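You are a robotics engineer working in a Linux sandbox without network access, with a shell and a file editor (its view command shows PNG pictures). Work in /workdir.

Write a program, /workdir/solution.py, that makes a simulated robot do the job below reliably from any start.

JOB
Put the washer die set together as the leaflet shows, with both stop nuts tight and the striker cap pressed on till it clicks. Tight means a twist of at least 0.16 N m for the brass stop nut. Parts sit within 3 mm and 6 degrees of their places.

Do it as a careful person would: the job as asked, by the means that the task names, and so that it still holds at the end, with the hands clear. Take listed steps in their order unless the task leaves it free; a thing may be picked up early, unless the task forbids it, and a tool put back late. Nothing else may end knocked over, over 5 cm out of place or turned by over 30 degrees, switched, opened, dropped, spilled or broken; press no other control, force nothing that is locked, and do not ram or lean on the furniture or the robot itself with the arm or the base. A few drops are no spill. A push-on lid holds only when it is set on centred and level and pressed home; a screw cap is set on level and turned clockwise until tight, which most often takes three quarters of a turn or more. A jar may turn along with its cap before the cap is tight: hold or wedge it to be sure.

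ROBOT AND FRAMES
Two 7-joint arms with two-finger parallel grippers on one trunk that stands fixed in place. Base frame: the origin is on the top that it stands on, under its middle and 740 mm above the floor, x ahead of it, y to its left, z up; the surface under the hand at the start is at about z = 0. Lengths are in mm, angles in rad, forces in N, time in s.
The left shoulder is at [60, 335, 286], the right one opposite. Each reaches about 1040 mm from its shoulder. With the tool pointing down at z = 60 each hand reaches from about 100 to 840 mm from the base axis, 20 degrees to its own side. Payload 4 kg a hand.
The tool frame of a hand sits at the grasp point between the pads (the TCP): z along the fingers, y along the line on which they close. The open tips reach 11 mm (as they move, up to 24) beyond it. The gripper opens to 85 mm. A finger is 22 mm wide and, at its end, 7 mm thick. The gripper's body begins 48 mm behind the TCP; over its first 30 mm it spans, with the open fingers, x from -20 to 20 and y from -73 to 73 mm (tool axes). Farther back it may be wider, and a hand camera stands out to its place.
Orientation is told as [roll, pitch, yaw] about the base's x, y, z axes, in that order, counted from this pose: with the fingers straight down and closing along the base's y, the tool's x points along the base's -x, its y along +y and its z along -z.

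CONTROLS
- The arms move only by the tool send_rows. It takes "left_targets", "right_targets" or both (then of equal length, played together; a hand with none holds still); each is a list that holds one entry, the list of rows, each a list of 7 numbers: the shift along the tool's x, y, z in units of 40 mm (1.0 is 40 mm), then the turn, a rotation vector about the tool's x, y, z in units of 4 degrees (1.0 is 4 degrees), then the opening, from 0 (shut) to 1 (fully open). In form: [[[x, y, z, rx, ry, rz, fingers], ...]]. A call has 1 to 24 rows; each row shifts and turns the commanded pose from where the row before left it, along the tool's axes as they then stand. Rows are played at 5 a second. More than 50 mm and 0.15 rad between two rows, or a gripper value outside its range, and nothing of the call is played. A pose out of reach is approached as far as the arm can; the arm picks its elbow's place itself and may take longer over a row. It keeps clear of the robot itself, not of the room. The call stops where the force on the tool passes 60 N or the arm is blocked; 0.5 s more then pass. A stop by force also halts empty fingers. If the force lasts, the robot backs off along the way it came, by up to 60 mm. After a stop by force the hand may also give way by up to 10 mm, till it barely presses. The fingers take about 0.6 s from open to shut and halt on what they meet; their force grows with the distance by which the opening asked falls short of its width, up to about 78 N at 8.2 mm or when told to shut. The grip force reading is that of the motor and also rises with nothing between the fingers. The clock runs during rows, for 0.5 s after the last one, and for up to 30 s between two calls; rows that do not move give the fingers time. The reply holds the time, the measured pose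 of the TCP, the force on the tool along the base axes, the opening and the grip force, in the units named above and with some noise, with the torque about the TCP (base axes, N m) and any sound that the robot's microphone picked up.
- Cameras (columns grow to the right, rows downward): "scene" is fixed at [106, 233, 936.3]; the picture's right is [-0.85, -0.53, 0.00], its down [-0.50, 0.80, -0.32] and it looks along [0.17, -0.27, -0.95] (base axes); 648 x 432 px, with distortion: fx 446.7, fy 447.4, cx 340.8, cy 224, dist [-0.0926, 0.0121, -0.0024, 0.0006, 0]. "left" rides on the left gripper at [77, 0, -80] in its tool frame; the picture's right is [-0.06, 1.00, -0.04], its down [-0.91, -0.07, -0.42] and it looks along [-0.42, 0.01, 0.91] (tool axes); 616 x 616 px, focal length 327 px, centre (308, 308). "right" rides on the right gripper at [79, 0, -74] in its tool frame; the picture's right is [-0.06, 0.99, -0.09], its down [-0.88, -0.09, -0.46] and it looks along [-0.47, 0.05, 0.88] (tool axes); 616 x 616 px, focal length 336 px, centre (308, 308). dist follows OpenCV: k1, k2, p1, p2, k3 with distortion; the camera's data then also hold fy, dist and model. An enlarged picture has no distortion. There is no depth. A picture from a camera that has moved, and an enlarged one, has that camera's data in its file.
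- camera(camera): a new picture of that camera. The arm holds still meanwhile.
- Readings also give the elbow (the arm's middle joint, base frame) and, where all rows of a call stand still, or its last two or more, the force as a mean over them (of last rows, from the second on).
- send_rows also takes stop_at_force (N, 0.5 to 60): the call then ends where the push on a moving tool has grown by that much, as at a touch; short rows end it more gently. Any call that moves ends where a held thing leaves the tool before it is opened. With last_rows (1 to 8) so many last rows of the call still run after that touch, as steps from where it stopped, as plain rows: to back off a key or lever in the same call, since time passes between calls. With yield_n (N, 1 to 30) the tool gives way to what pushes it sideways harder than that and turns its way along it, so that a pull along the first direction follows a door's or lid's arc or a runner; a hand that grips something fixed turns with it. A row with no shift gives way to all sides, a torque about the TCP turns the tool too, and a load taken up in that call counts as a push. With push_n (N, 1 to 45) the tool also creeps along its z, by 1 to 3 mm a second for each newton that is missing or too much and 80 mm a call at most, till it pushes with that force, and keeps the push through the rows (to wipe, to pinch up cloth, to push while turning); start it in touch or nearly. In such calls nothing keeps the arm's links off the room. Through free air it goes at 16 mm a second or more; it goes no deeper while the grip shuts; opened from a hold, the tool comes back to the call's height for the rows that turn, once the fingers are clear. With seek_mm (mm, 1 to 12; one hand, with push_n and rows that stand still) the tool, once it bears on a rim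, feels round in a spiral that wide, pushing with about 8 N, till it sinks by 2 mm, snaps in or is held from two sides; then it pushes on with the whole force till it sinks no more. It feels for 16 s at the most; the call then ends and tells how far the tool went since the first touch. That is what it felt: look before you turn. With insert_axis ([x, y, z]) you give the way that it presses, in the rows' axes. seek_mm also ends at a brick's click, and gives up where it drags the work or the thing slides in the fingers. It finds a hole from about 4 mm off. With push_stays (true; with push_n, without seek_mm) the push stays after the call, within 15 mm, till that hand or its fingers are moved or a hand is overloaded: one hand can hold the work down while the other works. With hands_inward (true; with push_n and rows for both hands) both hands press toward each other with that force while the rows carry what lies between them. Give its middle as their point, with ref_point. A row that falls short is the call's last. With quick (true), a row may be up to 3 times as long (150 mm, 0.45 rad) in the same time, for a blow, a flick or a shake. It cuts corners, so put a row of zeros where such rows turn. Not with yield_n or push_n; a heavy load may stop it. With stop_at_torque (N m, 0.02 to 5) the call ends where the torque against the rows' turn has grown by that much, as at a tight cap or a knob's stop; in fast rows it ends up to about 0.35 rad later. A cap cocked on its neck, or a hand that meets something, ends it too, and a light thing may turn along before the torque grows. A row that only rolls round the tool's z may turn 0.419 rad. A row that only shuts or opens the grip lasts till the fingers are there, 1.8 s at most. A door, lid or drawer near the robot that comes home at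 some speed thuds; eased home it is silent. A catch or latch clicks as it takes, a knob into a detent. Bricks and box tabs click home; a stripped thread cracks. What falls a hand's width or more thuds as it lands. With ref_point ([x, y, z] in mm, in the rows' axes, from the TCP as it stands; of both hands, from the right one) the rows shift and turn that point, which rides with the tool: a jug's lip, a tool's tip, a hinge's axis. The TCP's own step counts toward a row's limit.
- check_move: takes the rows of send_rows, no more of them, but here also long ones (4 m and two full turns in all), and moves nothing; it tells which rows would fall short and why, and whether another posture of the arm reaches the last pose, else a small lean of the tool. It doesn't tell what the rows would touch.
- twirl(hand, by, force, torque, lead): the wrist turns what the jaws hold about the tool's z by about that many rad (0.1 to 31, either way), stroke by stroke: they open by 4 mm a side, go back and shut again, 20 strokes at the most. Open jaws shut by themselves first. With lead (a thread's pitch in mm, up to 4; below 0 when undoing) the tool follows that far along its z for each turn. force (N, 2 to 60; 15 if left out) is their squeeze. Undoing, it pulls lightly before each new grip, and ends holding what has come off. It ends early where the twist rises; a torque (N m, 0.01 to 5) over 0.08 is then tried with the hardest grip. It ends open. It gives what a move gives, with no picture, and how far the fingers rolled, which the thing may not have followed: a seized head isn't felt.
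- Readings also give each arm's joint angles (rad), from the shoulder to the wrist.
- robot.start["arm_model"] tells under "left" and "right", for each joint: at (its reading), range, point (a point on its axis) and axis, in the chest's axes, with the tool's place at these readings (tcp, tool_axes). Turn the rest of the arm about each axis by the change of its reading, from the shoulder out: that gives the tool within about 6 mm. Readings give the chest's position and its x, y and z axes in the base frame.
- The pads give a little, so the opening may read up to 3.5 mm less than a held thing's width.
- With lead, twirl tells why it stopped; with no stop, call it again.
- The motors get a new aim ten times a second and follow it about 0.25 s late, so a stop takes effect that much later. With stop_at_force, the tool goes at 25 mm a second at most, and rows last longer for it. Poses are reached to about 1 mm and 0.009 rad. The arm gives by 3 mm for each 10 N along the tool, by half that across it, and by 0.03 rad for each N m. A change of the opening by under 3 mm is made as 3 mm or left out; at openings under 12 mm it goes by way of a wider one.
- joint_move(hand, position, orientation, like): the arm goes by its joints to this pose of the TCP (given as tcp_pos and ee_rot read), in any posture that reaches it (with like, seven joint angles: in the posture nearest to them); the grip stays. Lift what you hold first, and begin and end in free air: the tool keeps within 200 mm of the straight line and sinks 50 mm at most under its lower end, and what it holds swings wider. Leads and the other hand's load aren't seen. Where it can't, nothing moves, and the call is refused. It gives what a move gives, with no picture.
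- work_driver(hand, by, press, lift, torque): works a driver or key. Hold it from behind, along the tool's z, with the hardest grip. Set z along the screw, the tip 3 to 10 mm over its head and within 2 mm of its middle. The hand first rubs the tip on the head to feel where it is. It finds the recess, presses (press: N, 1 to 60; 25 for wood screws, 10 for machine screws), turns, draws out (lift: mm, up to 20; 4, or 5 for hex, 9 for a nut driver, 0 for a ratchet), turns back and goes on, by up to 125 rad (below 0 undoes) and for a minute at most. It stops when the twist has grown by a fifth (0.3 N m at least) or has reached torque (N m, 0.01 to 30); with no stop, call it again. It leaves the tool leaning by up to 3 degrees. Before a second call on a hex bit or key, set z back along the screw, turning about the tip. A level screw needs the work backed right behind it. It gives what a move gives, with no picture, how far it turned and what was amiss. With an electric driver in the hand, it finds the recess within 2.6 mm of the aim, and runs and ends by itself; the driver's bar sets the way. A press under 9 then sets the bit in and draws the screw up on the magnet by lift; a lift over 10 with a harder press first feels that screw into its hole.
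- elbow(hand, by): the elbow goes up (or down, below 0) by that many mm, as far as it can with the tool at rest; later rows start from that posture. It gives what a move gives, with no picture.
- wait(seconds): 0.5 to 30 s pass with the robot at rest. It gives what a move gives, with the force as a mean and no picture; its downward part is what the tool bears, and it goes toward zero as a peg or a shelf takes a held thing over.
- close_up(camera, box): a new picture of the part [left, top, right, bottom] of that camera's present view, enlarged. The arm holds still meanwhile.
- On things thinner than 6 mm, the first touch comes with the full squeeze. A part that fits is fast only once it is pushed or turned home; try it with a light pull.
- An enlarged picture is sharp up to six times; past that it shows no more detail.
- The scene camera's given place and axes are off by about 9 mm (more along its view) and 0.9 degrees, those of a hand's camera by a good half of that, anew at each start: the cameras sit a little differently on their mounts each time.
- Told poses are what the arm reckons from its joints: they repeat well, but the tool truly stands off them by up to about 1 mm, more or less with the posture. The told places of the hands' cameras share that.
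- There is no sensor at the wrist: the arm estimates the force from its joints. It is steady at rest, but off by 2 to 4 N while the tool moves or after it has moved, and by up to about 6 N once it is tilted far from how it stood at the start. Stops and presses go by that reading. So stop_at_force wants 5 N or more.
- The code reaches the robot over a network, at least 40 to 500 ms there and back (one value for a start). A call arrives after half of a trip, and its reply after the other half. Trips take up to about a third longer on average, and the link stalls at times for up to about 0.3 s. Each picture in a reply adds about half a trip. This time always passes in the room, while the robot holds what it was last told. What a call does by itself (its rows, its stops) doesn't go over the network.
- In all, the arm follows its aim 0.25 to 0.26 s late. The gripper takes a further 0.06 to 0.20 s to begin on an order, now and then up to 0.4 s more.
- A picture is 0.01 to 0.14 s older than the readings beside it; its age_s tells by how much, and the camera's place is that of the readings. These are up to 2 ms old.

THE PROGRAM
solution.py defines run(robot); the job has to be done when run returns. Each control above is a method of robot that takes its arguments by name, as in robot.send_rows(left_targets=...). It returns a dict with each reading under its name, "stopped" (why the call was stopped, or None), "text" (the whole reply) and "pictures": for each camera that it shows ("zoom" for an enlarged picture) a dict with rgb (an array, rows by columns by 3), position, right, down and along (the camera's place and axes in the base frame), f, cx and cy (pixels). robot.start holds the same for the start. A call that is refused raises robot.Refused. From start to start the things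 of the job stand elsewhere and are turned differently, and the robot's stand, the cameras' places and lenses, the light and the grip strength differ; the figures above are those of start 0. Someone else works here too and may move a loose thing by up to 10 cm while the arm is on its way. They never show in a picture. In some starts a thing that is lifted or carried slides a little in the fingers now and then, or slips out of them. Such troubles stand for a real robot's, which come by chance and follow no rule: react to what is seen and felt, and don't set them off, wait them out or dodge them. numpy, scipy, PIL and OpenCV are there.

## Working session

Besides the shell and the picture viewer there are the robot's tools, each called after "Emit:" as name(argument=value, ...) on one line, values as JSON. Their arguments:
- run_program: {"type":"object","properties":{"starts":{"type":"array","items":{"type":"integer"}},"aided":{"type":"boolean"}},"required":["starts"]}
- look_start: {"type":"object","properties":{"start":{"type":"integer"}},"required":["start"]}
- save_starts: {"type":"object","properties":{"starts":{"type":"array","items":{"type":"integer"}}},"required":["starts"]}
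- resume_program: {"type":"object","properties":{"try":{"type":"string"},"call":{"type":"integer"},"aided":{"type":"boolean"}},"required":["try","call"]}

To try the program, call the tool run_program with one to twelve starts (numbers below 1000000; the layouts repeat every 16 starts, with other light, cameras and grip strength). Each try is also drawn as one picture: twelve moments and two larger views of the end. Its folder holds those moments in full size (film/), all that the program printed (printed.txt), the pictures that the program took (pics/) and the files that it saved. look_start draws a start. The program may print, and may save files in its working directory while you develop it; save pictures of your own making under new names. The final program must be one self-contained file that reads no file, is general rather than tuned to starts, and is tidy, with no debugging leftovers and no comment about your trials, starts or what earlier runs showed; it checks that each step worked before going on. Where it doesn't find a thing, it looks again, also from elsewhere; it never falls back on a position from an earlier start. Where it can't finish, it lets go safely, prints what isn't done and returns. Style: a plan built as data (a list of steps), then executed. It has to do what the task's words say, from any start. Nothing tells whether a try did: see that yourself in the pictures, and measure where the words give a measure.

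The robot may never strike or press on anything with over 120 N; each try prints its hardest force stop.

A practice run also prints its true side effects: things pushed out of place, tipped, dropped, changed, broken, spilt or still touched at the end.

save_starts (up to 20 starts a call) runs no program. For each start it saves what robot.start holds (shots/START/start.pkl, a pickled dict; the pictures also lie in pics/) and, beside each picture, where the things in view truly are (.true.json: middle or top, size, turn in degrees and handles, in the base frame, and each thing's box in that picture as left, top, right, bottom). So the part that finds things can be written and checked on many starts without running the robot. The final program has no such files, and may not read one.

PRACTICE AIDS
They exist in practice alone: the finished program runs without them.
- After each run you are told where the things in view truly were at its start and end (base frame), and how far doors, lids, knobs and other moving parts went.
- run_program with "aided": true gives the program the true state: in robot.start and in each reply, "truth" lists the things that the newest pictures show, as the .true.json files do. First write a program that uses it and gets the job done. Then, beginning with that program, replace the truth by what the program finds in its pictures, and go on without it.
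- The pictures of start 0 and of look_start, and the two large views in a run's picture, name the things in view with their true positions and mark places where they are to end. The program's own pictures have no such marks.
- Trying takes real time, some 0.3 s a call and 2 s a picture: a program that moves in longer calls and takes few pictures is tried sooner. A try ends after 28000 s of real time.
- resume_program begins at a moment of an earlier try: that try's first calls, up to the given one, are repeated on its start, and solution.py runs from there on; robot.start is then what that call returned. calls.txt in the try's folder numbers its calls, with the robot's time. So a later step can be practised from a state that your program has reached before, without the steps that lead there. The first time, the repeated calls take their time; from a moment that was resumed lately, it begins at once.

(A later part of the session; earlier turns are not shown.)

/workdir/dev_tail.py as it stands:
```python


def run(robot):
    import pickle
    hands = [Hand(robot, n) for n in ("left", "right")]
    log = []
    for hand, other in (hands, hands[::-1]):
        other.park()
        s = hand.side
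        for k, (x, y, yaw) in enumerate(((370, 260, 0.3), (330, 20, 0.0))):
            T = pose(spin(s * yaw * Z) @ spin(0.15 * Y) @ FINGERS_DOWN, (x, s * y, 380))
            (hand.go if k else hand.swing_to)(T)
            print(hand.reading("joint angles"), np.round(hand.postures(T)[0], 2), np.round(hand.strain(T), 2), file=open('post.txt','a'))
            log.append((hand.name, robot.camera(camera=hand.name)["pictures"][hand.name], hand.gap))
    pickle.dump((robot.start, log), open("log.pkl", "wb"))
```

```bash
cd /workdir && ls && cat build.sh && cat src/1_geometry.py
```

```text
ba.py
build.sh
core.py
dev.py
dev_tail.py
dims.py
dims2.py
dims3.py
dims4.py
pics
runs
sheet.py
shots
solution.py
src
start0
t_cal.py
t_find.py
tmp
#!/bin/bash
cd /workdir; cat src/[0-9]*.py > core.py; cp core.py solution.py
if [ "$1" = dev ]; then cat dev_tail.py >> solution.py; fi
python3 -c "import solution"
"""Puts the washer die set together.

Every part has a solid model. Parts are found by matching the edges of these models in the hand
cameras' pictures, and are measured again before a grasp, in the fingers and in their seats.
Lengths are in mm, angles in rad; a pose is a 4 x 4 matrix.
"""
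import itertools
from collections import namedtuple
from dataclasses import dataclass

import cv2
import numpy as np
from scipy.spatial.transform import Rotation

# ---------------------------------------------------------------- poses

X, Y, Z = np.eye(3)
FINGERS_DOWN = np.diag([-1.0, 1.0, -1.0])


def pose(rotation=np.eye(3), position=(0, 0, 0)):
    result = np.eye(4)
    result[:3, :3], result[:3, 3] = rotation, position
    return result


def inverse(frame):
    return pose(frame[:3, :3].T, -frame[:3, :3].T @ frame[:3, 3])


def carry(frame, points):
    return points @ frame[:3, :3].T + frame[:3, 3]


def shift(vector):
    return pose(position=vector)


def spin(vector):
    return cv2.Rodrigues(np.asarray(vector, float))[0]


def spin_of(rotation):
    return Rotation.from_matrix(rotation).as_rotvec()


def norm(vectors):
    return np.linalg.norm(vectors, axis=-1)


def unit(vectors):
    return vectors / np.maximum(norm(vectors), 1e-9)[..., None]


def swing(start, end):
    """The shortest rotation vector that takes one direction to another."""
    axis = np.cross(start, end)
    return (unit(axis) if norm(axis) > 1e-9 else X) * np.arctan2(norm(axis), start @ end)


def tilt_of(frame):
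    return np.arccos(np.clip(frame[2, 2], -1, 1))


def apart(first, second):
    return norm(first[:3, 3] - second[:3, 3])


def spread(low, high, step):
    """The middles of equal pieces, none longer than step, between low and high."""
    count = max(1, int(np.ceil(abs(high - low) / step)))
    return low + (np.arange(count) + 0.5) * (high - low) / count


# ---------------------------------------------------------------- solid models

class Box:
    def __init__(self, x, y, z):
        self.low, self.high = np.sort([x, y, z]).T.astype(float)

    def distance(self, points):
        out = np.maximum(self.low - points, points - self.high)
        x, y, z = out[..., 0], out[..., 1], out[..., 2]
        outside = np.sqrt(np.maximum(x, 0) ** 2 + np.maximum(y, 0) ** 2 + np.maximum(z, 0) ** 2)
        return outside + np.minimum(np.maximum(np.maximum(x, y), z), 0)

    def creases(self, step):
        for axis, direction in enumerate(np.eye(3)):
            values = list(zip(self.low, self.high))
            values[axis] = spread(*values[axis], step)
            for point in itertools.product(*values):
                yield point, direction

    def flanks(self, step):
        return ()


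class Round:
    """A turned body about an upright axis at (x, y); its profile is (radius, height) pairs."""

    def __init__(self, *profile, x=0.0, y=0.0):
        self.profile, self.x, self.y = profile, x, y
        self.radii, self.heights = np.array(profile, float).T

    def distance(self, points):
        height = points[..., 2]
        side = np.sqrt((points[..., 0] - self.x) ** 2 + (points[..., 1] - self.y) ** 2)
        side -= np.interp(height, self.heights, self.radii)
        end = np.maximum(self.heights[0] - height, height - self.heights[-1])
        outside = np.sqrt(np.maximum(side, 0) ** 2 + np.maximum(end, 0) ** 2)
        return outside + np.minimum(np.maximum(side, end), 0)

    def creases(self, step):
        for radius, height in self.profile:
            for angle in spread(0, 2 * np.pi, min(step / radius, 0.4)):
                cos, sin = np.cos(angle), np.sin(angle)
                yield (self.x + radius * cos, self.y + radius * sin, height), (-sin, cos, 0)

    def flanks(self, step):
        for (radius, low), (next_radius, high) in itertools.pairwise(self.profile):
            if radius == next_radius:
                for height in spread(low, high, step):
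                    yield self.x, self.y, height, radius


class Shape:
    """Solids less cuts, with sample points along all their edges."""

    def __init__(self, solids, cuts=(), step=2.5):
        self.solids, self.cuts = solids, cuts
        samples = np.array([crease for body in (*solids, *cuts) for crease in body.creases(step)])
        points, tangents = samples[:, 0], samples[:, 1]
        sharp = self.is_sharp(points, tangents)
        self.points, self.tangents = points[sharp], tangents[sharp]
        self.flanks = np.reshape([flank for body in solids for flank in body.flanks(step)], (-1, 4))
        hoops = [point for x, y, height, radius in self.flanks[::3]
                 for point, _ in Round((radius, height), x=x, y=y).creases(3 * step)]
        self.skin = np.vstack([self.points, *hoops])
        low, high = self.points.min(0), self.points.max(0)
        scatter = np.random.default_rng(0).uniform(low, high, (600, 3))
        self.flesh = scatter[self.distance(scatter) < -1.5][:30]
        self.middle = (low + high) / 2
        self.radius = norm(self.points - self.middle).max()
        self.ray = np.r_[0.8, 1.6, spread(2, 2 * self.radius, max(2.5, self.radius / 20))]

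    def distance(self, points):
        result = np.min([body.distance(points) for body in self.solids], 0)
        for body in self.cuts:
            result = np.maximum(result, -body.distance(points))
        return result

    def is_sharp(self, points, tangents):
        """Tells true edges from seams that lie in a face, inside the shape or in the air."""
        first = unit(np.cross(tangents, (0.31, 0.53, 0.79)))
        second = np.cross(tangents, first)
        inside = sum(self.distance(points + 0.1 * (np.cos(a) * first + np.sin(a) * second)) < 0
                     for a in np.arange(32) * np.pi / 16)
        return (inside > 1) & (inside < 31) & (np.abs(inside - 16) > 1)

    def edges(self, eye):
        """Points and tangents of the creases and outlines that can be seen from eye."""
        centres, radii = self.flanks[:, :3], self.flanks[:, 3:]
        toward = (eye - centres) * (1, 1, 0)
        cos = radii / np.maximum(norm(toward), 1e-6)[:, None]
        beside = cos[:, 0] < 1
        centres, radii, cos, toward = centres[beside], radii[beside], cos[beside], toward[beside]
        middles = centres + radii * cos * unit(toward)
        across = radii * np.sqrt(1 - cos ** 2) * np.cross(Z, unit(toward))
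        points = np.vstack([self.points, middles + across, middles - across])
        tangents = np.vstack([self.tangents, np.tile(Z, (2 * len(middles), 1))])
        rays = points[:, None] + unit(eye - points)[:, None] * self.ray[:, None]
        seen = self.distance(rays).min(1) > -0.05
        return points[seen], tangents[seen]

    def lowest(self, placed):
        return carry(placed, self.points)[:, 2].min()


def clearance(shape, placed, obstacles, enough=15.0):
    """The least distance, up to enough, between a shape and (shape, pose) obstacles."""
    least = enough
    for other, there in obstacles:
        relative = inverse(there) @ placed
        for one, two, frame in (shape, other, relative), (other, shape, inverse(relative)):
            points = carry(frame, one.skin)
            points = points[norm(points - two.middle) < two.radius + least]
            if len(points):
                least = min(least, two.distance(points).min())
    return least


SIDES = (-1, 1)
POST_X, DOWEL_X = 60.0, 30.0

# Loose parts have their origin in their middle; the shoe has it under its middle.
SHOE = Shape(
    [Box((-85, 85), (-45, 45), (0, 22)),
     *(Round((8, 22), (8, 95.5), (6, 98), x=side * POST_X) for side in SIDES),
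     *(Round((3.9, 98), (3.9, 114), (2.9, 116), x=side * POST_X) for side in SIDES),
     *(Round((3, 22), (3, 50), (1.8, 52), x=side * DOWEL_X) for side in SIDES)],
    [Round((20.3, 13), (20.3, 22))], step=4)
RING = Shape([Round((18.5, -11), (20, -9.5), (20, 9.5), (18.5, 11))],
             [Round((11.4, -11), (11.4, 11))])
BRIDGE = Shape(
    [Box((-38, 38), (-22, 22), (-12, 12))],
    [Box((-22, 22), (-22, 22), (-12, 2)), Round((11.6, 2), (11.6, 12)),
     *(Round((3.5, -12), (3.5, 12), x=side * DOWEL_X) for side in SIDES)], step=3)
SPRING = Shape([Round((14.5, -30), (14.5, 30))],
               [Round((9.4, -30), (8.6, -29), (8.6, 29), (9.4, 30))])
PLATE = Shape(
    [Box((-82, 82), (-24, 24), (-8, 8))],
    [Round((11.6, -8), (11.6, 8)),
     *(Round((8.6, -8), (8.6, 8), x=side * POST_X) for side in SIDES)], step=4)
NUT = Shape([Round((8.5, -9), (8.5, -3)), Round((14.4, -3), (14.4, 9))],
            [Round((5.5, -9), (4.3, -7.7), (4.3, 7.7), (5.5, 9))])
PUNCH = Shape([Round((9.5, -36), (11, -34), (11, 22)), Round((15, 22), (15, 34.8), (13.9, 36))])
CAP = Shape([Round((19.4, -11), (19.4, 6), (15, 11))], [Round((15.4, -11), (15.4, -3))])

# The board has its origin in the middle of its top, the leaflet in the middle of its foot.
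BOARD_THICKNESS, LEAFLET_SLOPE = 12.0, np.radians(60)
SLAB = Box((-270, 270), (-130, 130), (-BOARD_THICKNESS, 0))
HOLDER = Shape([Box((126, 174), (48, 96), (0, 24))], [Round((11.6, 2), (11.6, 24), x=150, y=72)], 4)
BOARD = Shape([SLAB, *HOLDER.solids], HOLDER.cuts, step=6)
GROUND = Shape([SLAB, Box((-900, 900), (-700, 700), (-200, -BOARD_THICKNESS))], step=60)
LEAFLET = Shape([Box((-210, 210), (0, 305), (-2, 0))], step=8)
ROBOT_BODY = Shape([Round((20, 0), (20, 900)), Box((-60, 70), (-50, 50), (0, 110)),
                    *(Round((50, 0), (50, 340), x=60, y=side * 330) for side in SIDES),
                    *(Box((5, 115), (side * 275, side * 385), (-20, 2)) for side in SIDES)], step=10)


def tip_reach(gap):
    """How far the finger tips stand beyond the TCP at an opening."""
    return np.sqrt(57 ** 2 - (gap / 2 - 6.2) ** 2) - 32.8


def hand_shape(gap, camera):
    """The gripper at an opening, with its camera and the wrist, in the tool's frame."""
    pad, tip, knuckle = gap / 2, tip_reach(gap), 62 + gap / 8
    x, y, z = camera
    solids = [Box((-20, 20), (-knuckle, knuckle), (-100, -48)),
              Box((-54, -30), (-18, 18), (-124, -80)),
              Box((x - 20, x + 18), (y - 18, y + 18), (z - 38, z + 3)),
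              Box((30, x), (-15, 15), (-125, -98)),
              Box((0, 80), (-66, 66), (-175, -130)),
              Round((48, -360), (48, -220), (38, -170), (38, -96))]
    for side in SIDES:
        for width, inner, outer, back, front in ((11, pad, pad + 7, tip - 39, tip),
                                                 (8, pad + 7, pad + 12, tip - 45, tip - 6),
                                                 (15, pad, pad + 30, tip - 58, tip - 39),
                                                 (20, 0.6 * pad, pad + 38, -50, tip - 52)):
            solids.append(Box((-width, width), (side * inner, side * outer), (back, front)))
    return Shape(solids, step=6)


def pad_outline(gap):
    """Points and tangents along the pads' edges that the hand's camera sees, in the tool's frame."""
    pad, tip = gap / 2, tip_reach(gap)
    lines = [((-11, pad, tip - 30), (-11, pad, tip - 5)),
             ((-7, pad, tip), (7, pad, tip)),
             ((9.9, pad + 1.5, tip - 1.8), (9.9, pad + 6.5, tip - 1.8)),
             ((11, pad + 1.5, tip - 5), (11, pad + 1.5, tip - 36)),
             ((11, pad + 7.3, tip - 5), (11, pad + 7.3, tip - 36)),
             ((11, pad + 2, tip - 37.5), (11, pad + 6.5, tip - 37.5))]
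    ends = np.array([np.multiply(line, (1, side, 1)) for side in SIDES for line in lines])
    points = np.linspace(ends[:, 0], ends[:, 1], 10).reshape(-1, 3)
    return points, np.tile(unit(ends[:, 1] - ends[:, 0]), (10, 1))


@dataclass(frozen=True, eq=False)
class Kind:
    """A kind of loose part, and how it is held when it stands upright."""
    name: str
    shape: Shape
    tint: str
    width: float            # between the pads
    tips: float             # the height in the part that the finger tips reach down to
    round: bool = True
    reversible: bool = False

    @property
    def foot(self):
        return self.shape.points[:, 2].min()


DIE_RING = Kind("die ring", RING, "dark", 39.5, 0.5, reversible=True)
STRIPPER = Kind("stripper bridge", BRIDGE, "yellow", 44, -1, round=False)
DIE_SPRING = Kind("die spring", SPRING, "blue", 29, 10, reversible=True)
PUNCH_PLATE = Kind("punch plate", PLATE, "steel", 48, -5, round=False, reversible=True)
STOP_NUT = Kind("stop nut", NUT, "yellow", 30, -4)
BLANKING_PUNCH = Kind("blanking punch", PUNCH, "steel", 30, 24)
STRIKER_CAP = Kind("striker cap", CAP, "red", 39, -8)
```

```bash
cd /workdir && cat src/2_vision.py src/3_search.py
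```

```text
# ---------------------------------------------------------------- measuring in pictures

def told_pose(picture):
    axes = np.column_stack([picture[key] for key in ("right", "down", "along")])
    return pose(spin(spin_of(axes)), picture["position"])


class Lens:
    """A hand's camera: its told place on the tool, and the correction that calibration finds."""

    def __init__(self, picture, tool):
        self.mount = inverse(tool) @ told_pose(picture)
        self.correction = np.eye(4)
        self.focal, self.size = picture["f"], np.array(picture["rgb"].shape[1::-1])
        self.centre = np.array([picture["cx"], picture["cy"]])
        self.shapes = {}

    def hand_shape(self, gap):
        key = round(gap), tuple(np.round((self.mount @ self.correction)[:3, 3]))
        if key not in self.shapes:
            self.shapes[key] = hand_shape(*key)
        return self.shapes[key]


class View:
    """A picture. Its camera stands at the told place, corrected by the lens's calibration."""

    def __init__(self, picture, lens, gap):
        self.told = told_pose(picture)
        self.lens, self.gap = lens, gap
        self.tool = self.told @ inverse(lens.mount)
        self.focal = picture["f"]
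        self.centre = np.array([picture["cx"], picture["cy"]]) - 0.5
        self.image = cv2.GaussianBlur(np.float32(picture["rgb"]), (0, 0), 0.7)
        self.size = np.array(self.image.shape[1::-1])
        self.grain = max(1.0, np.median(norm(np.diff(self.image[::4], axis=1))))
        self.blind = self.fingers()

    @property
    def frame(self):
        return self.told @ self.lens.correction

    def pixels(self, local):
        """Where points, given in the camera's frame, lie in the picture."""
        return self.centre + self.focal * local[..., :2] / np.maximum(local[..., 2:], 1)

    def project(self, points):
        return self.pixels(carry(inverse(self.frame), points))

    def fingers(self):
        """A mask of the pixels that the gripper covers."""
        mask = np.zeros(self.image.shape[:2], np.uint8)
        for body in self.lens.hand_shape(self.gap).solids:
            if isinstance(body, Box) and body.high[2] > -55:
                corners = np.array(list(itertools.product(*zip(body.low, body.high))))
                outline = cv2.convexHull(np.int32(self.project(carry(self.tool, corners))))
                cv2.fillConvexPoly(mask, outline, 1)
        margin = 2 * int(self.focal / 180) + 1
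        return cv2.dilate(mask, np.ones((margin, margin), np.uint8))

    def shows(self, pixels):
        inside = np.all((pixels > 3) & (pixels < self.size - 4), axis=-1)
        column, row = np.clip(pixels, 0, self.size - 1).astype(int).T
        return inside & (self.blind[row, column] == 0)

    def colours(self, pixels):
        return cv2.remap(self.image, np.float32(pixels), None, cv2.INTER_LINEAR,
                         borderMode=cv2.BORDER_REPLICATE)

    def trace(self, placed, points, tangents, everywhere=False):
        """Edge samples of a thing at a pose: camera-frame points, pixels and pixel normals."""
        relative = inverse(self.frame) @ placed
        local = carry(relative, points)
        pixels = self.pixels(local)
        along = unit(self.pixels(local + 0.1 * tangents @ relative[:3, :3].T) - pixels)
        keep = self.shows(pixels) & (local[:, 2] > 20) | everywhere
        return local[keep], pixels[keep], along[keep, ::-1] * (-1, 1)

    def nearest_edges(self, pixels, normals, reach):
        """Offsets along the normals to the picture's edges within about reach, and their worth."""
        steps = np.arange(-int(2.5 * reach) - 3, int(2.5 * reach) + 4)
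        line = pixels[:, None] + normals[:, None] * steps[:, None]
        aside = normals[:, None, ::-1] * (-1.5, 1.5)
        left, middle, right = (self.colours(line + side * aside) for side in (-1, 0, 1))
        mean = (left + middle + right) / 3
        across = norm(mean[:, 2:] - mean[:, :-2]) / 2
        lengthwise = norm(left - right)[:, 2:-2] / 3
        before, slope, after = across[:, :-2], across[:, 1:-1], across[:, 2:]
        peak = (slope >= before) & (slope > after)
        bend = np.minimum(before - 2 * slope + after, -1e-6)
        offsets = steps[2:-2] + peak * (before - after) / (2 * bend)
        worth = peak * slope ** 2 / (slope ** 2 + (2 * self.grain) ** 2 + (2 * lengthwise) ** 2)
        worth = worth ** 2 * np.exp(-0.5 * (offsets / reach) ** 2)
        share = worth ** 2 * np.sqrt(slope) + 1e-12
        return (share * offsets).sum(1) / share.sum(1), worth.max(1)

    def misfit(self, placed, edges, reach, everywhere=False):
        """Weighted equations that tie a small camera-frame motion of a thing to its edges."""
        local, pixels, normals = self.trace(placed, *edges, everywhere)
        if len(local) < 3:
            return np.zeros((0, 6)), np.zeros(0), np.zeros(0)
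        scale = self.focal / np.median(local[:, 2])
        reach = max(reach * scale, 0.7)
        offsets, worth = self.nearest_edges(pixels, normals, reach)
        inward = -(normals * local[:, :2]).sum(1) / local[:, 2]
        slide = np.c_[normals, inward] * self.focal / local[:, 2:]
        weight = np.sqrt(worth) / (reach + 0.5)
        return np.c_[slide, np.cross(local, slide)] * weight[:, None], offsets * weight, worth


def adjoint(frame):
    """Takes a small motion (shift, turn) in a frame's own axes to its parent's axes."""
    rotation = frame[:3, :3]
    return np.block([[rotation, np.cross(frame[:3, 3], rotation.T).T],
                     [np.zeros((3, 3)), rotation]])


def nudge(motion):
    return pose(spin(motion[3:]), motion[:3])


def edges_in(view, shape, placed):
    return shape.edges((inverse(placed) @ view.frame)[:3, 3])


def fit(shape, guess, views, reaches=(3, 2, 1.2, 0.7, 0.4, 0.25), slack=(20, 0.5)):
    """Moves a shape from a guessed pose onto its edges. Gives the pose and the share that fits."""
    placed, prior = guess, np.diag(np.repeat(slack, 3) ** -2.0)
    for reach in reaches:
        edges = [edges_in(view, shape, placed) for view in views]
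        for _ in range(3):
            back = inverse(placed) @ guess
            matrix, vector = prior.copy(), prior @ np.r_[back[:3, 3], spin_of(back[:3, :3])]
            worths = []
            for view, seen in zip(views, edges):
                rows, offsets, worth = view.misfit(placed, seen, reach)
                rows = rows @ adjoint(inverse(view.frame) @ placed)
                matrix += rows.T @ rows
                vector += rows.T @ offsets
                worths.extend(worth)
            placed = placed @ nudge(np.linalg.solve(matrix, vector))
    return placed, sum(worths) / max(len(worths), 30)


def calibrate(lens, views, things, reaches):
    """Corrects a lens so that its views agree on the finger pads and on level things.

    things are (shape, guessed pose) pairs; gives their fitted poses.
    """
    poses = [placed for _, placed in things]
    prior = np.r_[5, 5, 5, 0.01, 0.01, 0.01, np.tile([20, 20, 20, 1e-5, 1e-5, 0.1], len(things))]
    for reach in reaches:
        edges = [[edges_in(view, shape, placed) for (shape, _), placed in zip(things, poses)]
                 for view in views]
        for _ in range(4):
            back = inverse(lens.correction)
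            matrix, vector = np.diag(prior ** -2.0), np.zeros(len(prior))
            vector[:6] = np.r_[back[:3, 3], spin_of(back[:3, :3])] / prior[:6] ** 2
            for view, seen in zip(views, edges):
                rows, offsets, _ = view.misfit(view.tool, pad_outline(view.gap), min(reach, 1), True)
                matrix[:6, :6] += rows.T @ rows
                vector[:6] -= rows.T @ offsets
                for index, placed in enumerate(poses):
                    rows, offsets, _ = view.misfit(placed, seen[index], reach)
                    rows = np.c_[-rows, rows @ adjoint(inverse(view.frame) @ placed)]
                    columns = np.r_[0:6, 6 * index + 6:6 * index + 12]
                    matrix[np.ix_(columns, columns)] += rows.T @ rows
                    vector[columns] += rows.T @ offsets
            motions = np.linalg.solve(matrix, vector).reshape(-1, 6)
            lens.correction = lens.correction @ nudge(motions[0])
            poses = [placed @ nudge(motion) for placed, motion in zip(poses, motions[1:])]
    for view in views:
        view.blind = view.fingers()
    return poses


def find_pads(lens, views):
    """Corrects a lens roughly, by the shift that lays the pads' outline on edges in all views."""
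    moves = np.array(list(itertools.product(np.arange(-12, 13, 1.0), repeat=3)))
    score = 0
    for view in views:
        local, _, normals = view.trace(view.tool, *pad_outline(view.gap), everywhere=True)
        pixels = view.pixels(local - moves[:, None])
        one, other = (view.colours(pixels + 2 * side * normals).sum(-1) for side in SIDES)
        score += np.minimum(np.abs(one - other) / (one + other + 30), 0.4).mean(1)
    lens.correction = lens.correction @ shift(moves[np.argmax(score)])
    for view in views:
        view.blind = view.fingers()


# ---------------------------------------------------------------- searching in pictures

BEARINGS = 8
TINTS = ("blue", "red", "yellow", "dark", "steel")


def ramp(values, low, high):
    return np.clip((values - low) / (high - low), 0, 1)


def tints(colours):
    """How well colours suit each of TINTS, from 0 to 1."""
    red, green, blue = np.moveaxis(colours + 8, -1, 0)
    most, least = colours.max(-1) + 8, colours.min(-1) + 8
    glare = ramp(np.minimum(red, green), 235, 255)
    return np.stack([ramp(blue / red, 1.15, 1.45) * ramp(blue / green, 1.0, 1.15),
                     ramp(red / green, 1.3, 1.6) * ramp(blue / green, 0.6, 0.8),
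                     np.maximum(ramp(green / blue, 1.25, 1.6) * ramp(red / green, 0.85, 0.97),
                                0.8 * glare),
                     ramp(most, 170, 115) * ramp(green / red, 1.35, 1.15),
                     ramp(least / most, 0.5, 0.8)], -1)


class Chart:
    """Edges and tints of several views, laid over each other on a ground plan at any height."""

    def __init__(self, views, low, high, pitch):
        self.low, self.pitch = np.array(low, float), pitch
        self.size = np.ceil((np.array(high) - low) / pitch).astype(int)
        self.layers = [self.flatten(view) for view in views]
        self.levels = {}

    def flatten(self, view):
        """A view's edge strengths by bearing, its tints and its coverage, cast on the plane z = 0."""
        pitch, corner = self.pitch / 2, self.low - 40
        columns, rows = 2 * self.size + int(80 / pitch)
        x, y = np.meshgrid(*(corner[i] + pitch * np.arange(n) for i, n in enumerate((columns, rows))))
        pixels = view.project(np.dstack([x, y, 0 * x]))
        shown = np.uint8(view.shows(pixels.reshape(-1, 2)).reshape(x.shape))
        shown = cv2.erode(shown, np.ones((5, 5), np.uint8))
        plan = cv2.GaussianBlur(view.colours(pixels), (0, 0), 0.6)
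        by_x, by_y = (cv2.Scharr(plan, -1, *order, scale=1 / 32) for order in ((1, 0), (0, 1)))
        xx, xy, yy = ((one * two).sum(-1) for one, two in ((by_x, by_x), (by_x, by_y), (by_y, by_y)))
        channels = []
        for angle in np.arange(BEARINGS) * np.pi / BEARINGS:
            cos, sin = float(np.cos(angle)), float(np.sin(angle))
            across = xx * sin ** 2 - 2 * xy * cos * sin + yy * cos ** 2
            channels.append(across / (across + 5 * (xx + yy - across) + 60))
        layer = np.dstack([*channels, tints(plan), shown]) * shown[..., None]
        return np.uint8(255 * np.clip(layer, 0, 1)), corner, view.frame[:3, 3]

    def level(self, height):
        """The views' mean edge strengths and tints at a height."""
        height = 2 * self.pitch * round(height / (2 * self.pitch))
        if height not in self.levels:
            total = np.float32(0)
            for layer, corner, eye in self.layers:
                scale = eye[2] / max(eye[2] - height, 10)
                origin = (eye[:2] + (self.low - eye[:2]) * scale - corner) * 2 / self.pitch
                total = total + cv2.warpAffine(layer, np.c_[2 * scale * np.eye(2), origin], self.size,
                                               flags=cv2.INTER_LINEAR | cv2.WARP_INVERSE_MAP)
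            mean = 255 * (total[..., :-1] + 8) / (total[..., -1:] + 40)
            self.levels[height] = np.moveaxis(mean, -1, 0).astype(np.uint8, order="C")
        return self.levels[height]

    def tally(self, points, channels):
        """For every cell, the mean of the channels at the points, taken from that cell."""
        columns, rows = self.size
        total = np.zeros((rows, columns), np.uint16)
        for point, channel in zip(points, channels):
            x, y = round(point[0] / self.pitch), round(point[1] / self.pitch)
            if abs(x) < columns and abs(y) < rows:
                source = self.level(point[2])[channel, max(y, 0):rows + y, max(x, 0):columns + x]
                total[max(-y, 0):rows - y, max(-x, 0):columns - x] += source
        return total * np.float32(1 / (255 * max(len(points), 1)))

    def search(self, shape, stances, tint=None, count=1):
        """The best places for a shape, as (score, pose), best first.

        stances are poses over the origin: the rotations and heights to try.
        """
        found = []
        for stance in stances:
            points, tangents = shape.edges(carry(inverse(stance), 600 * Z))
            points, tangents = carry(stance, points), tangents @ stance[:3, :3].T
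            keep = np.flatnonzero((np.abs(tangents[:, 2]) < 0.9) & (points[:, 2] < 130))
            keep = keep[::len(keep) // 90 + 1]
            bearings = np.arctan2(tangents[keep, 1], tangents[keep, 0]) * BEARINGS / np.pi
            score = self.tally(points[keep], np.round(bearings).astype(int) % BEARINGS)
            if tint:
                flesh = carry(stance, shape.flesh)
                score *= 0.3 + 0.7 * self.tally(flesh, [BEARINGS + TINTS.index(tint)] * len(flesh))
            for _ in range(count):
                _, best, _, cell = cv2.minMaxLoc(score)
                found.append((best, shift([*(self.low + self.pitch * np.array(cell)), 0]) @ stance))
                cv2.circle(score, cell, int(25 / self.pitch), 0, -1)
        return sorted(found, key=lambda item: -item[0])


def level_stances(yaws, heights, rotation=np.eye(3)):
    return [pose(spin(np.radians(yaw) * Z) @ rotation, height * Z)
            for yaw in yaws for height in heights]


def attitudes(kind):
    """Rotations in which a part may lie: on any face, or tilted over an edge."""
    if kind.round:
        tilts = [(tilt, 0) for tilt in (0, 20, 45, 68, 88, 112, 135, 160, 180)]
    else:
        slope = np.degrees(12 / kind.shape.radius)
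        tilts = [(0, 0), (22, 0), (45, 0), (90, 0), (180, 0), (0, slope), (0, 2 * slope), (0, 90)]
    result = []
    for roll, pitch in tilts:
        if kind.reversible and (roll > 90 or pitch == 90):
            continue
        lever = kind.shape.radius * (np.sin(np.radians(roll)) if kind.round else 1.2)
        yaws = spread(0, np.pi if (roll % 180, pitch) == (0, 0) else 2 * np.pi, 7 / max(lever, 1))
        result += [spin(yaw * Z) @ spin(np.radians([roll, pitch, 0])) for yaw in yaws]
    return result


def resting_stances(kind, floors):
    return [pose(rotation, (floor - kind.shape.lowest(pose(rotation))) * Z)
            for rotation in attitudes(kind) for floor in floors]


def tint_share(kind, placed, views):
    shares = []
    for view in views:
        pixels = view.project(carry(placed, kind.shape.flesh))
        shares.extend(tints(view.colours(pixels[None]))[0, view.shows(pixels), TINTS.index(kind.tint)])
    return np.mean(shares) if shares else 0.0


def measure(kind, guess, views, **options):
    """Fits a part to the views. Gives its merit, from 0 to 1, and its pose."""
    placed, share = fit(kind.shape, guess, views, **options)
    return share * min(1, 0.3 + tint_share(kind, placed, views)), placed


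def best_of(results):
    return max(results, key=lambda result: result[0], default=(0.0, None))


def sightings(kind, chart, views, floors, obstacles):
    """Places where a part seems to rest among the obstacles, as (merit, pose), best first."""
    tried, results = [], []
    for _, guess in chart.search(kind.shape, resting_stances(kind, floors), kind.tint, 4)[:400]:
        if len(tried) < 30 and sum(apart(guess, other) < 20 for other in tried) < 6 \
                and abs(clearance(kind.shape, guess, obstacles)) < 7:
            tried.append(guess)
            results.append(measure(kind, guess, views, reaches=(2.5, 1.5, 0.8), slack=(4, 0.2)))
    kept = []
    for merit, placed in sorted(results, key=lambda result: -result[0]):
        others = [(kind.shape, other) for _, other in kept]
        if abs(clearance(kind.shape, placed, obstacles)) < 4.5 \
                and all(apart(placed, other) > 20 for _, other in kept) \
                and clearance(kind.shape, placed, others) > -2.5:
            kept.append((merit, placed))
    return kept
```

```bash
cd /workdir && cat src/4_arm.py dev_tail.py dev.py t_cal.py t_find.py
```

```text
# ---------------------------------------------------------------- the arms

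UPPER_ARM, FOREARM, WRIST_TO_TCP = 420.8, 314.3, 309.5
JOINT_LOW = np.array([-2.9, 0.1, -2.9, 0.25, -2.3, 0.2, -3.0])
JOINT_HIGH = np.array([2.9, 2.1, 2.9, 2.5, 2.3, 2.0, 3.0])
FULL_GAP = 85.0
SWING_HEIGHT = 300.0


class Setback(Exception):
    """A try at something has failed; it may be tried anew."""


class Hand:
    """One arm with its gripper and camera."""

    def __init__(self, robot, name):
        self.robot, self.name = robot, name
        self.side = 1 if name == "left" else -1
        self.reply = robot.start
        self.aim = self.tool
        self.opening = min(self.gap, FULL_GAP)
        self.lens = Lens(robot.start["pictures"][name], self.tool)
        base = robot.start["arm_model"][name]["point"][0]
        self.shoulder = np.add(robot.start["chest position"], (base[0], base[1], 0))

    def reading(self, name):
        return np.array(self.reply[f"{self.name}_{name}"])

    @property
    def tool(self):
        turned = Rotation.from_euler("xyz", self.reading("ee_rot")).as_matrix()
        return pose(turned @ FINGERS_DOWN, self.reading("tcp_pos"))

    @property
    def gap(self):
        return float(self.reading("finger_gap"))

    def postures(self, tools):
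        """The best joint angles for each tool pose, and their strain (inf: out of reach)."""
        swivels = np.linspace(-0.8, 1.2, 11)
        tools = np.repeat(np.reshape(tools, (-1, 4, 4)), len(swivels), axis=0)
        swivel = np.resize(swivels, len(tools))
        wrist = tools[:, :3, 3] - WRIST_TO_TCP * tools[:, :3, 2] - self.shoulder
        cos = (norm(wrist) ** 2 - UPPER_ARM ** 2 - FOREARM ** 2) / (2 * UPPER_ARM * FOREARM)
        bend = np.arccos(np.clip(cos, -1, 1))
        rise = np.arctan2(FOREARM * np.sin(bend), UPPER_ARM + FOREARM * np.cos(bend))
        heading, dip = np.arctan2(wrist[:, 1], wrist[:, 0]), np.arccos(unit(wrist)[:, 2])
        upper = (Rotation.from_euler("ZYZ", np.c_[heading, dip, -self.side * swivel])
                 * Rotation.from_rotvec(np.outer(-rise, Y)))
        lower = upper * Rotation.from_rotvec(np.outer(bend, Y))
        flange = lower.inv() * Rotation.from_matrix(tools[:, :3, :3] * (-1, -1, 1))
        joints = np.c_[upper.as_euler("ZYZ"), bend, flange.as_euler("ZYZ")]
        joints[:, ::2] *= self.side * np.array([-1, 1, 1, 1])
        margin = np.minimum(joints - JOINT_LOW, JOINT_HIGH - joints)
        strain = (np.maximum(0, 1 - margin / 0.45) ** 2).sum(1) + (swivel - 0.35) ** 2
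        strain = np.where(margin.min(1) > 0, strain, np.inf).reshape(-1, len(swivels))
        best = np.arange(len(strain)) * len(swivels) + strain.argmin(1)
        return joints[best], strain.min(1)

    def strain(self, tools):
        return self.postures(tools)[1]

    def path(self, targets, stride, turn):
        """Poses in even steps through the targets; the wrist rolls the way that it has room for."""
        here, roll, result = self.aim, self.reading("joint angles")[6], []
        for target in targets:
            lean = swing(here[:3, 2], target[:3, 2])
            twist = spin_of((spin(lean) @ here[:3, :3]).T @ target[:3, :3])[2]
            (joints,), (strain,) = self.postures(target)
            if np.isfinite(strain) and abs(twist) > 0.3:
                twist += 2 * np.pi * round((self.side * (joints[6] - roll) - twist) / (2 * np.pi))
            count = int(max(apart(here, target) / stride, np.hypot(norm(lean), twist) / turn)) + 1
            for share in np.arange(1, count + 1) / count:
                result.append(pose(spin(share * lean) @ here[:3, :3] @ spin(share * twist * Z),
                                   (1 - share) * here[:3, 3] + share * target[:3, 3]))
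            here, roll = target, roll + self.side * twist
        return result

    def rows(self, poses):
        steps = [inverse(last) @ new for last, new in itertools.pairwise([self.aim, *poses])]
        rows = [np.r_[step[:3, 3] / 40, spin_of(step[:3, :3]) / np.radians(4),
                      self.opening / FULL_GAP].tolist() for step in steps]
        return {f"{self.name}_targets": [rows]}

    def note(self, reply, aim=None):
        """Takes in a reply, and keeps track of the pose that the arm is commanded to."""
        self.reply = reply
        if aim is None or reply["stopped"] or apart(aim, self.tool) > 2.5:
            self.aim = self.tool
        else:
            error = inverse(aim) @ self.tool
            self.aim = aim @ nudge(0.5 * np.r_[error[:3, 3], spin_of(error[:3, :3])])

    def play(self, poses, **options):
        """Sends the poses as rows. Gives the reason if the arm stopped on the way."""
        for first in range(0, len(poses), 24):
            batch = poses[first:first + 24]
            self.note(self.robot.send_rows(**self.rows(batch), **options), batch[-1])
            if self.reply["stopped"]:
                break
        return self.reply["stopped"]

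    def can_go(self, *targets):
        poses = self.path(targets, 1000, 0.8)
        return len(poses) <= 24 and "short" not in self.robot.check_move(**self.rows(poses))["text"]

    def go(self, *targets, stride=35):
        """Moves through free air, and comes to rest at the last target."""
        stopped = self.play([*self.path(targets, stride, 0.14), targets[-1]])
        missed = norm(spin_of(self.tool[:3, :3].T @ targets[-1][:3, :3]))
        if stopped or apart(self.tool, targets[-1]) > 4 or missed > 0.05:
            raise Setback(f"the {self.name} hand fell short: {stopped or 'out of reach'}")

    def feel(self, target, force, stride=5):
        """Moves slowly toward the target. Tells whether it met something on the way."""
        return bool(self.play(self.path([target], stride, 0.05), stop_at_force=force))

    def hold_still(self, count, **options):
        """Rows that stand still, for a push or a search by touch."""
        self.note(self.robot.send_rows(**self.rows([self.aim] * count), **options))

    def grip(self, opening):
        self.opening = float(np.clip(opening, 0, FULL_GAP))
        self.play([self.aim])

    def raised(self, height, tool=None):
        tool = self.aim if tool is None else tool
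        return shift(Z * max(0, height - tool[2, 3])) @ tool

    def swing_to(self, target):
        """Rises, then goes by the joints to a high pose, in the arm's best posture for it."""
        (joints,), (strain,) = self.postures(target)
        like = {"like": joints.tolist()} if np.isfinite(strain) else {}
        if self.aim[2, 3] < SWING_HEIGHT - 10:
            self.play(self.path([self.raised(SWING_HEIGHT)], 35, 0.14))
        angles = Rotation.from_matrix(target[:3, :3] @ FINGERS_DOWN).as_euler("xyz")
        self.note(self.robot.joint_move(hand=self.name, position=target[:3, 3].tolist(),
                                        orientation=angles.tolist(), **like), target)
        self.go(target)

    def park(self):
        rest = pose(spin(0.9 * self.side * Z) @ FINGERS_DOWN, (380, 560 * self.side, 330))
        if apart(self.tool, rest) > 20:
            self.swing_to(rest)

    def look(self, points=None, margin=10.0):
        """A picture, enlarged round the points if there are any."""
        if points is not None:
            lens = self.lens
            local = carry(inverse(self.tool @ lens.mount @ lens.correction), points)
            depth = np.maximum(local[:, 2:], 30)
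            pixels = lens.centre + lens.focal * local[:, :2] / depth
            low, high = pixels.min(0), pixels.max(0)
            side = int(max((high - low).max() + 2 * margin * lens.focal / depth.mean(), 130))
            if side < lens.size.min():
                corner = np.clip((low + high - side) / 2, 0, lens.size - side).astype(int)
                box = np.r_[corner, corner + side].tolist()
                reply = self.robot.close_up(camera=self.name, box=box)
                return View(reply["pictures"]["zoom"], lens, self.gap)
        return View(self.robot.camera(camera=self.name)["pictures"][self.name], self.lens, self.gap)


def run(robot):
    import pickle
    hands = [Hand(robot, n) for n in ("left", "right")]
    log = []
    for hand, other in (hands, hands[::-1]):
        other.park()
        s = hand.side
        for k, (x, y, yaw) in enumerate(((370, 260, 0.3), (330, 20, 0.0))):
            T = pose(spin(s * yaw * Z) @ spin(0.15 * Y) @ FINGERS_DOWN, (x, s * y, 380))
            (hand.go if k else hand.swing_to)(T)
            print(hand.reading("joint angles"), np.round(hand.postures(T)[0], 2), np.round(hand.strain(T), 2), file=open('post.txt','a'))
            log.append((hand.name, robot.camera(camera=hand.name)["pictures"][hand.name], hand.gap))
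    pickle.dump((robot.start, log), open("log.pkl", "wb"))
import json,glob,pickle,cv2,numpy as np,types,sheet
from core import *
np.set_printoptions(precision=2,suppress=True,linewidth=170)
def loadpic(f):
    d=json.load(open(f[:-4]+'.json')); d['rgb']=cv2.imread(f)[:,:,::-1].copy(); return d
def mklens(): return types.SimpleNamespace(correction=np.eye(4))
SH={'die shoe':SHOE,'die ring':RING,'yellow stripper bridge':BRIDGE,'blue die spring':SPRING,'punch plate':PLATE,'blanking punch':PUNCH,'red striker cap':CAP,'brass stop nut':NUT}
def truth(s): return json.load(open(f'/workdir/shots/{s%16}/pics/000_scene.true.json'))['things']
def tpose(t):
    c=np.array(t['centre'])
    if 'shoe' in t['name'] or 'washer' in t['name']: c[2]=t['foot_top_z'][0]
    return pose(spin(Z*np.radians(t['yaw'])),c)
def overlay(v,items,scale=1,crop=False):
    im=cv2.resize(np.uint8(np.clip(v.image,0,255))[:,:,::-1].copy(),None,fx=scale,fy=scale,interpolation=cv2.INTER_CUBIC); P=[]
    b=cv2.resize(v.blind,None,fx=scale,fy=scale)>0; im[b]=im[b]*0.7+(60,0,60)
    for sh,T in items:
        l,p,n=v.trace(T,*edges_in(v,sh,T)); p=(p+0.5)*scale-0.5; P+=list(p)
        for q in p: cv2.circle(im,tuple(np.int32(q*16)),20,(0,255,0),-1,cv2.LINE_AA,4)
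    if crop and P:
        lo=np.maximum(np.min(P,0)-25,0).astype(int);hi=(np.max(P,0)+25).astype(int); im=im[lo[1]:hi[1],lo[0]:hi[0]]
    return im
from dev import *
import time
out={}; cal=pickle.load(open('tmp/cal.pkl','rb'))
for s in (0,3,4,6,7,11,13,15):
    st,L=pickle.load(open(f'runs/007_start{s}/log.pkl','rb')); R=types.SimpleNamespace(start=st); T={t['name']:tpose(t) for t in truth(s)}
    AV=[]
    for n in ('left','right'):
        t0=time.time(); H=Hand(R,n); V=[View(p,H.lens,g) for h,p,g in L if h==n]; AV+=V
        find_pads(H.lens,V); c0=H.lens.correction[:3,3].copy()
        C=Chart(V,(0,-550),(750,550),5)
        sb,board=C.search(BOARD,level_stances(np.arange(-120,-59,1.5),(-10,0,10,20,30)))[0]
        board,=calibrate(H.lens,V,[(BOARD,board)],(6,4,2,1))
        C=Chart(V,board[:2,3]-(200,300),board[:2,3]+(200,300),2.5)
        ss,shoe=C.search(SHOE,level_stances(range(-180,0,2),[board[2,3]]),'steel')[0]
        board,shoe=calibrate(H.lens,V,[(BOARD,board),(SHOE,shoe)],(2,1,.5,.3))
        print(s,n,'%.2f %.2f'%(sb,ss),(board-T['washer die set kit board'])[:3,3]-12*Z,(shoe-T['die shoe'])[:3,3],c0,H.lens.correction[:3,3],np.degrees(spin_of(H.lens.correction[:3,:3])),'%.1fs'%(time.time()-t0),
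           '%.2f'%np.mean([v.misfit(v.tool,pad_outline(v.gap),.3,True)[2].mean() for v in V]))
        if (s,n) in cal: c=cal[s,n][0]; print('      BA',c[:3,3],np.degrees(spin_of(c[:3,:3])))
    C=Chart(AV,(300,-550),(800,550),3)
    r=C.search(LEAFLET,level_stances(np.arange(-130,-49,1),[board[2,3]-11],spin(LEAFLET_SLOPE*X)),'steel',2)
    lf,q=fit(LEAFLET,r[0][1],AV,(3,2,1),(3,.01)); print('  leaflet %.2f %.2f'%(r[0][0],q),(inverse(T['washer die set leaflet'])@lf)[:3,3],[round(a,2) for a,b in r if apart(b,lf)>25][:1])
    out[s]=(AV[0].lens.correction,AV[2].lens.correction,board,shoe,lf)
pickle.dump(out,open('tmp/cal7.pkl','wb'))
from dev import *
import time
cal=pickle.load(open('tmp/cal7.pkl','rb'))
for s in (0,3,4,6,7,11,13,15):
    st,L=pickle.load(open(f'runs/007_start{s}/log.pkl','rb')); R=types.SimpleNamespace(start=st)
    H={n:Hand(R,n) for n in ('left','right')}
    H['left'].lens.correction,H['right'].lens.correction,board,shoe,lf=cal[s]; board[2,3]=shoe[2,3]
    V=[View(p,H[h].lens,g) for h,p,g in L]; t0=time.time()
    C=Chart(V,(40,board[1,3]-480),(660,board[1,3]+480),2)
    obs=[(GROUND,board),(HOLDER,board),(SHOE,shoe),(LEAFLET,lf)]; o=[]
    for kind,n in ((PUNCH_PLATE,1),(STRIPPER,1),(DIE_SPRING,2),(STRIKER_CAP,1),(STOP_NUT,2),(DIE_RING,1),(BLANKING_PUNCH,1)):
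        r=sightings(kind,C,V,[board[2,3],board[2,3]-12],obs)
        obs+=[(kind.shape,p) for m,p in r[:n]]; w=kind.name.split()[-1]
        for m,p in r[:n]:
            t=min((t for t in truth(s) if kind.name in t['name']),key=lambda t:apart(tpose(t),p)); tl=np.degrees(tilt_of(p)); e=apart(tpose(t),p)
            w+=' %.2f'%m+(' !!e%.0f t%.0f/%d'%(e,tl,t['tilt']) if e>3.5 or abs(tl-t['tilt'])>7 else '')
        o.append(w+' (%.2f)'%(r[n][0] if len(r)>n else 0))
    print(s,'; '.join(o),'%.0fs'%(time.time()-t0),flush=True)
```

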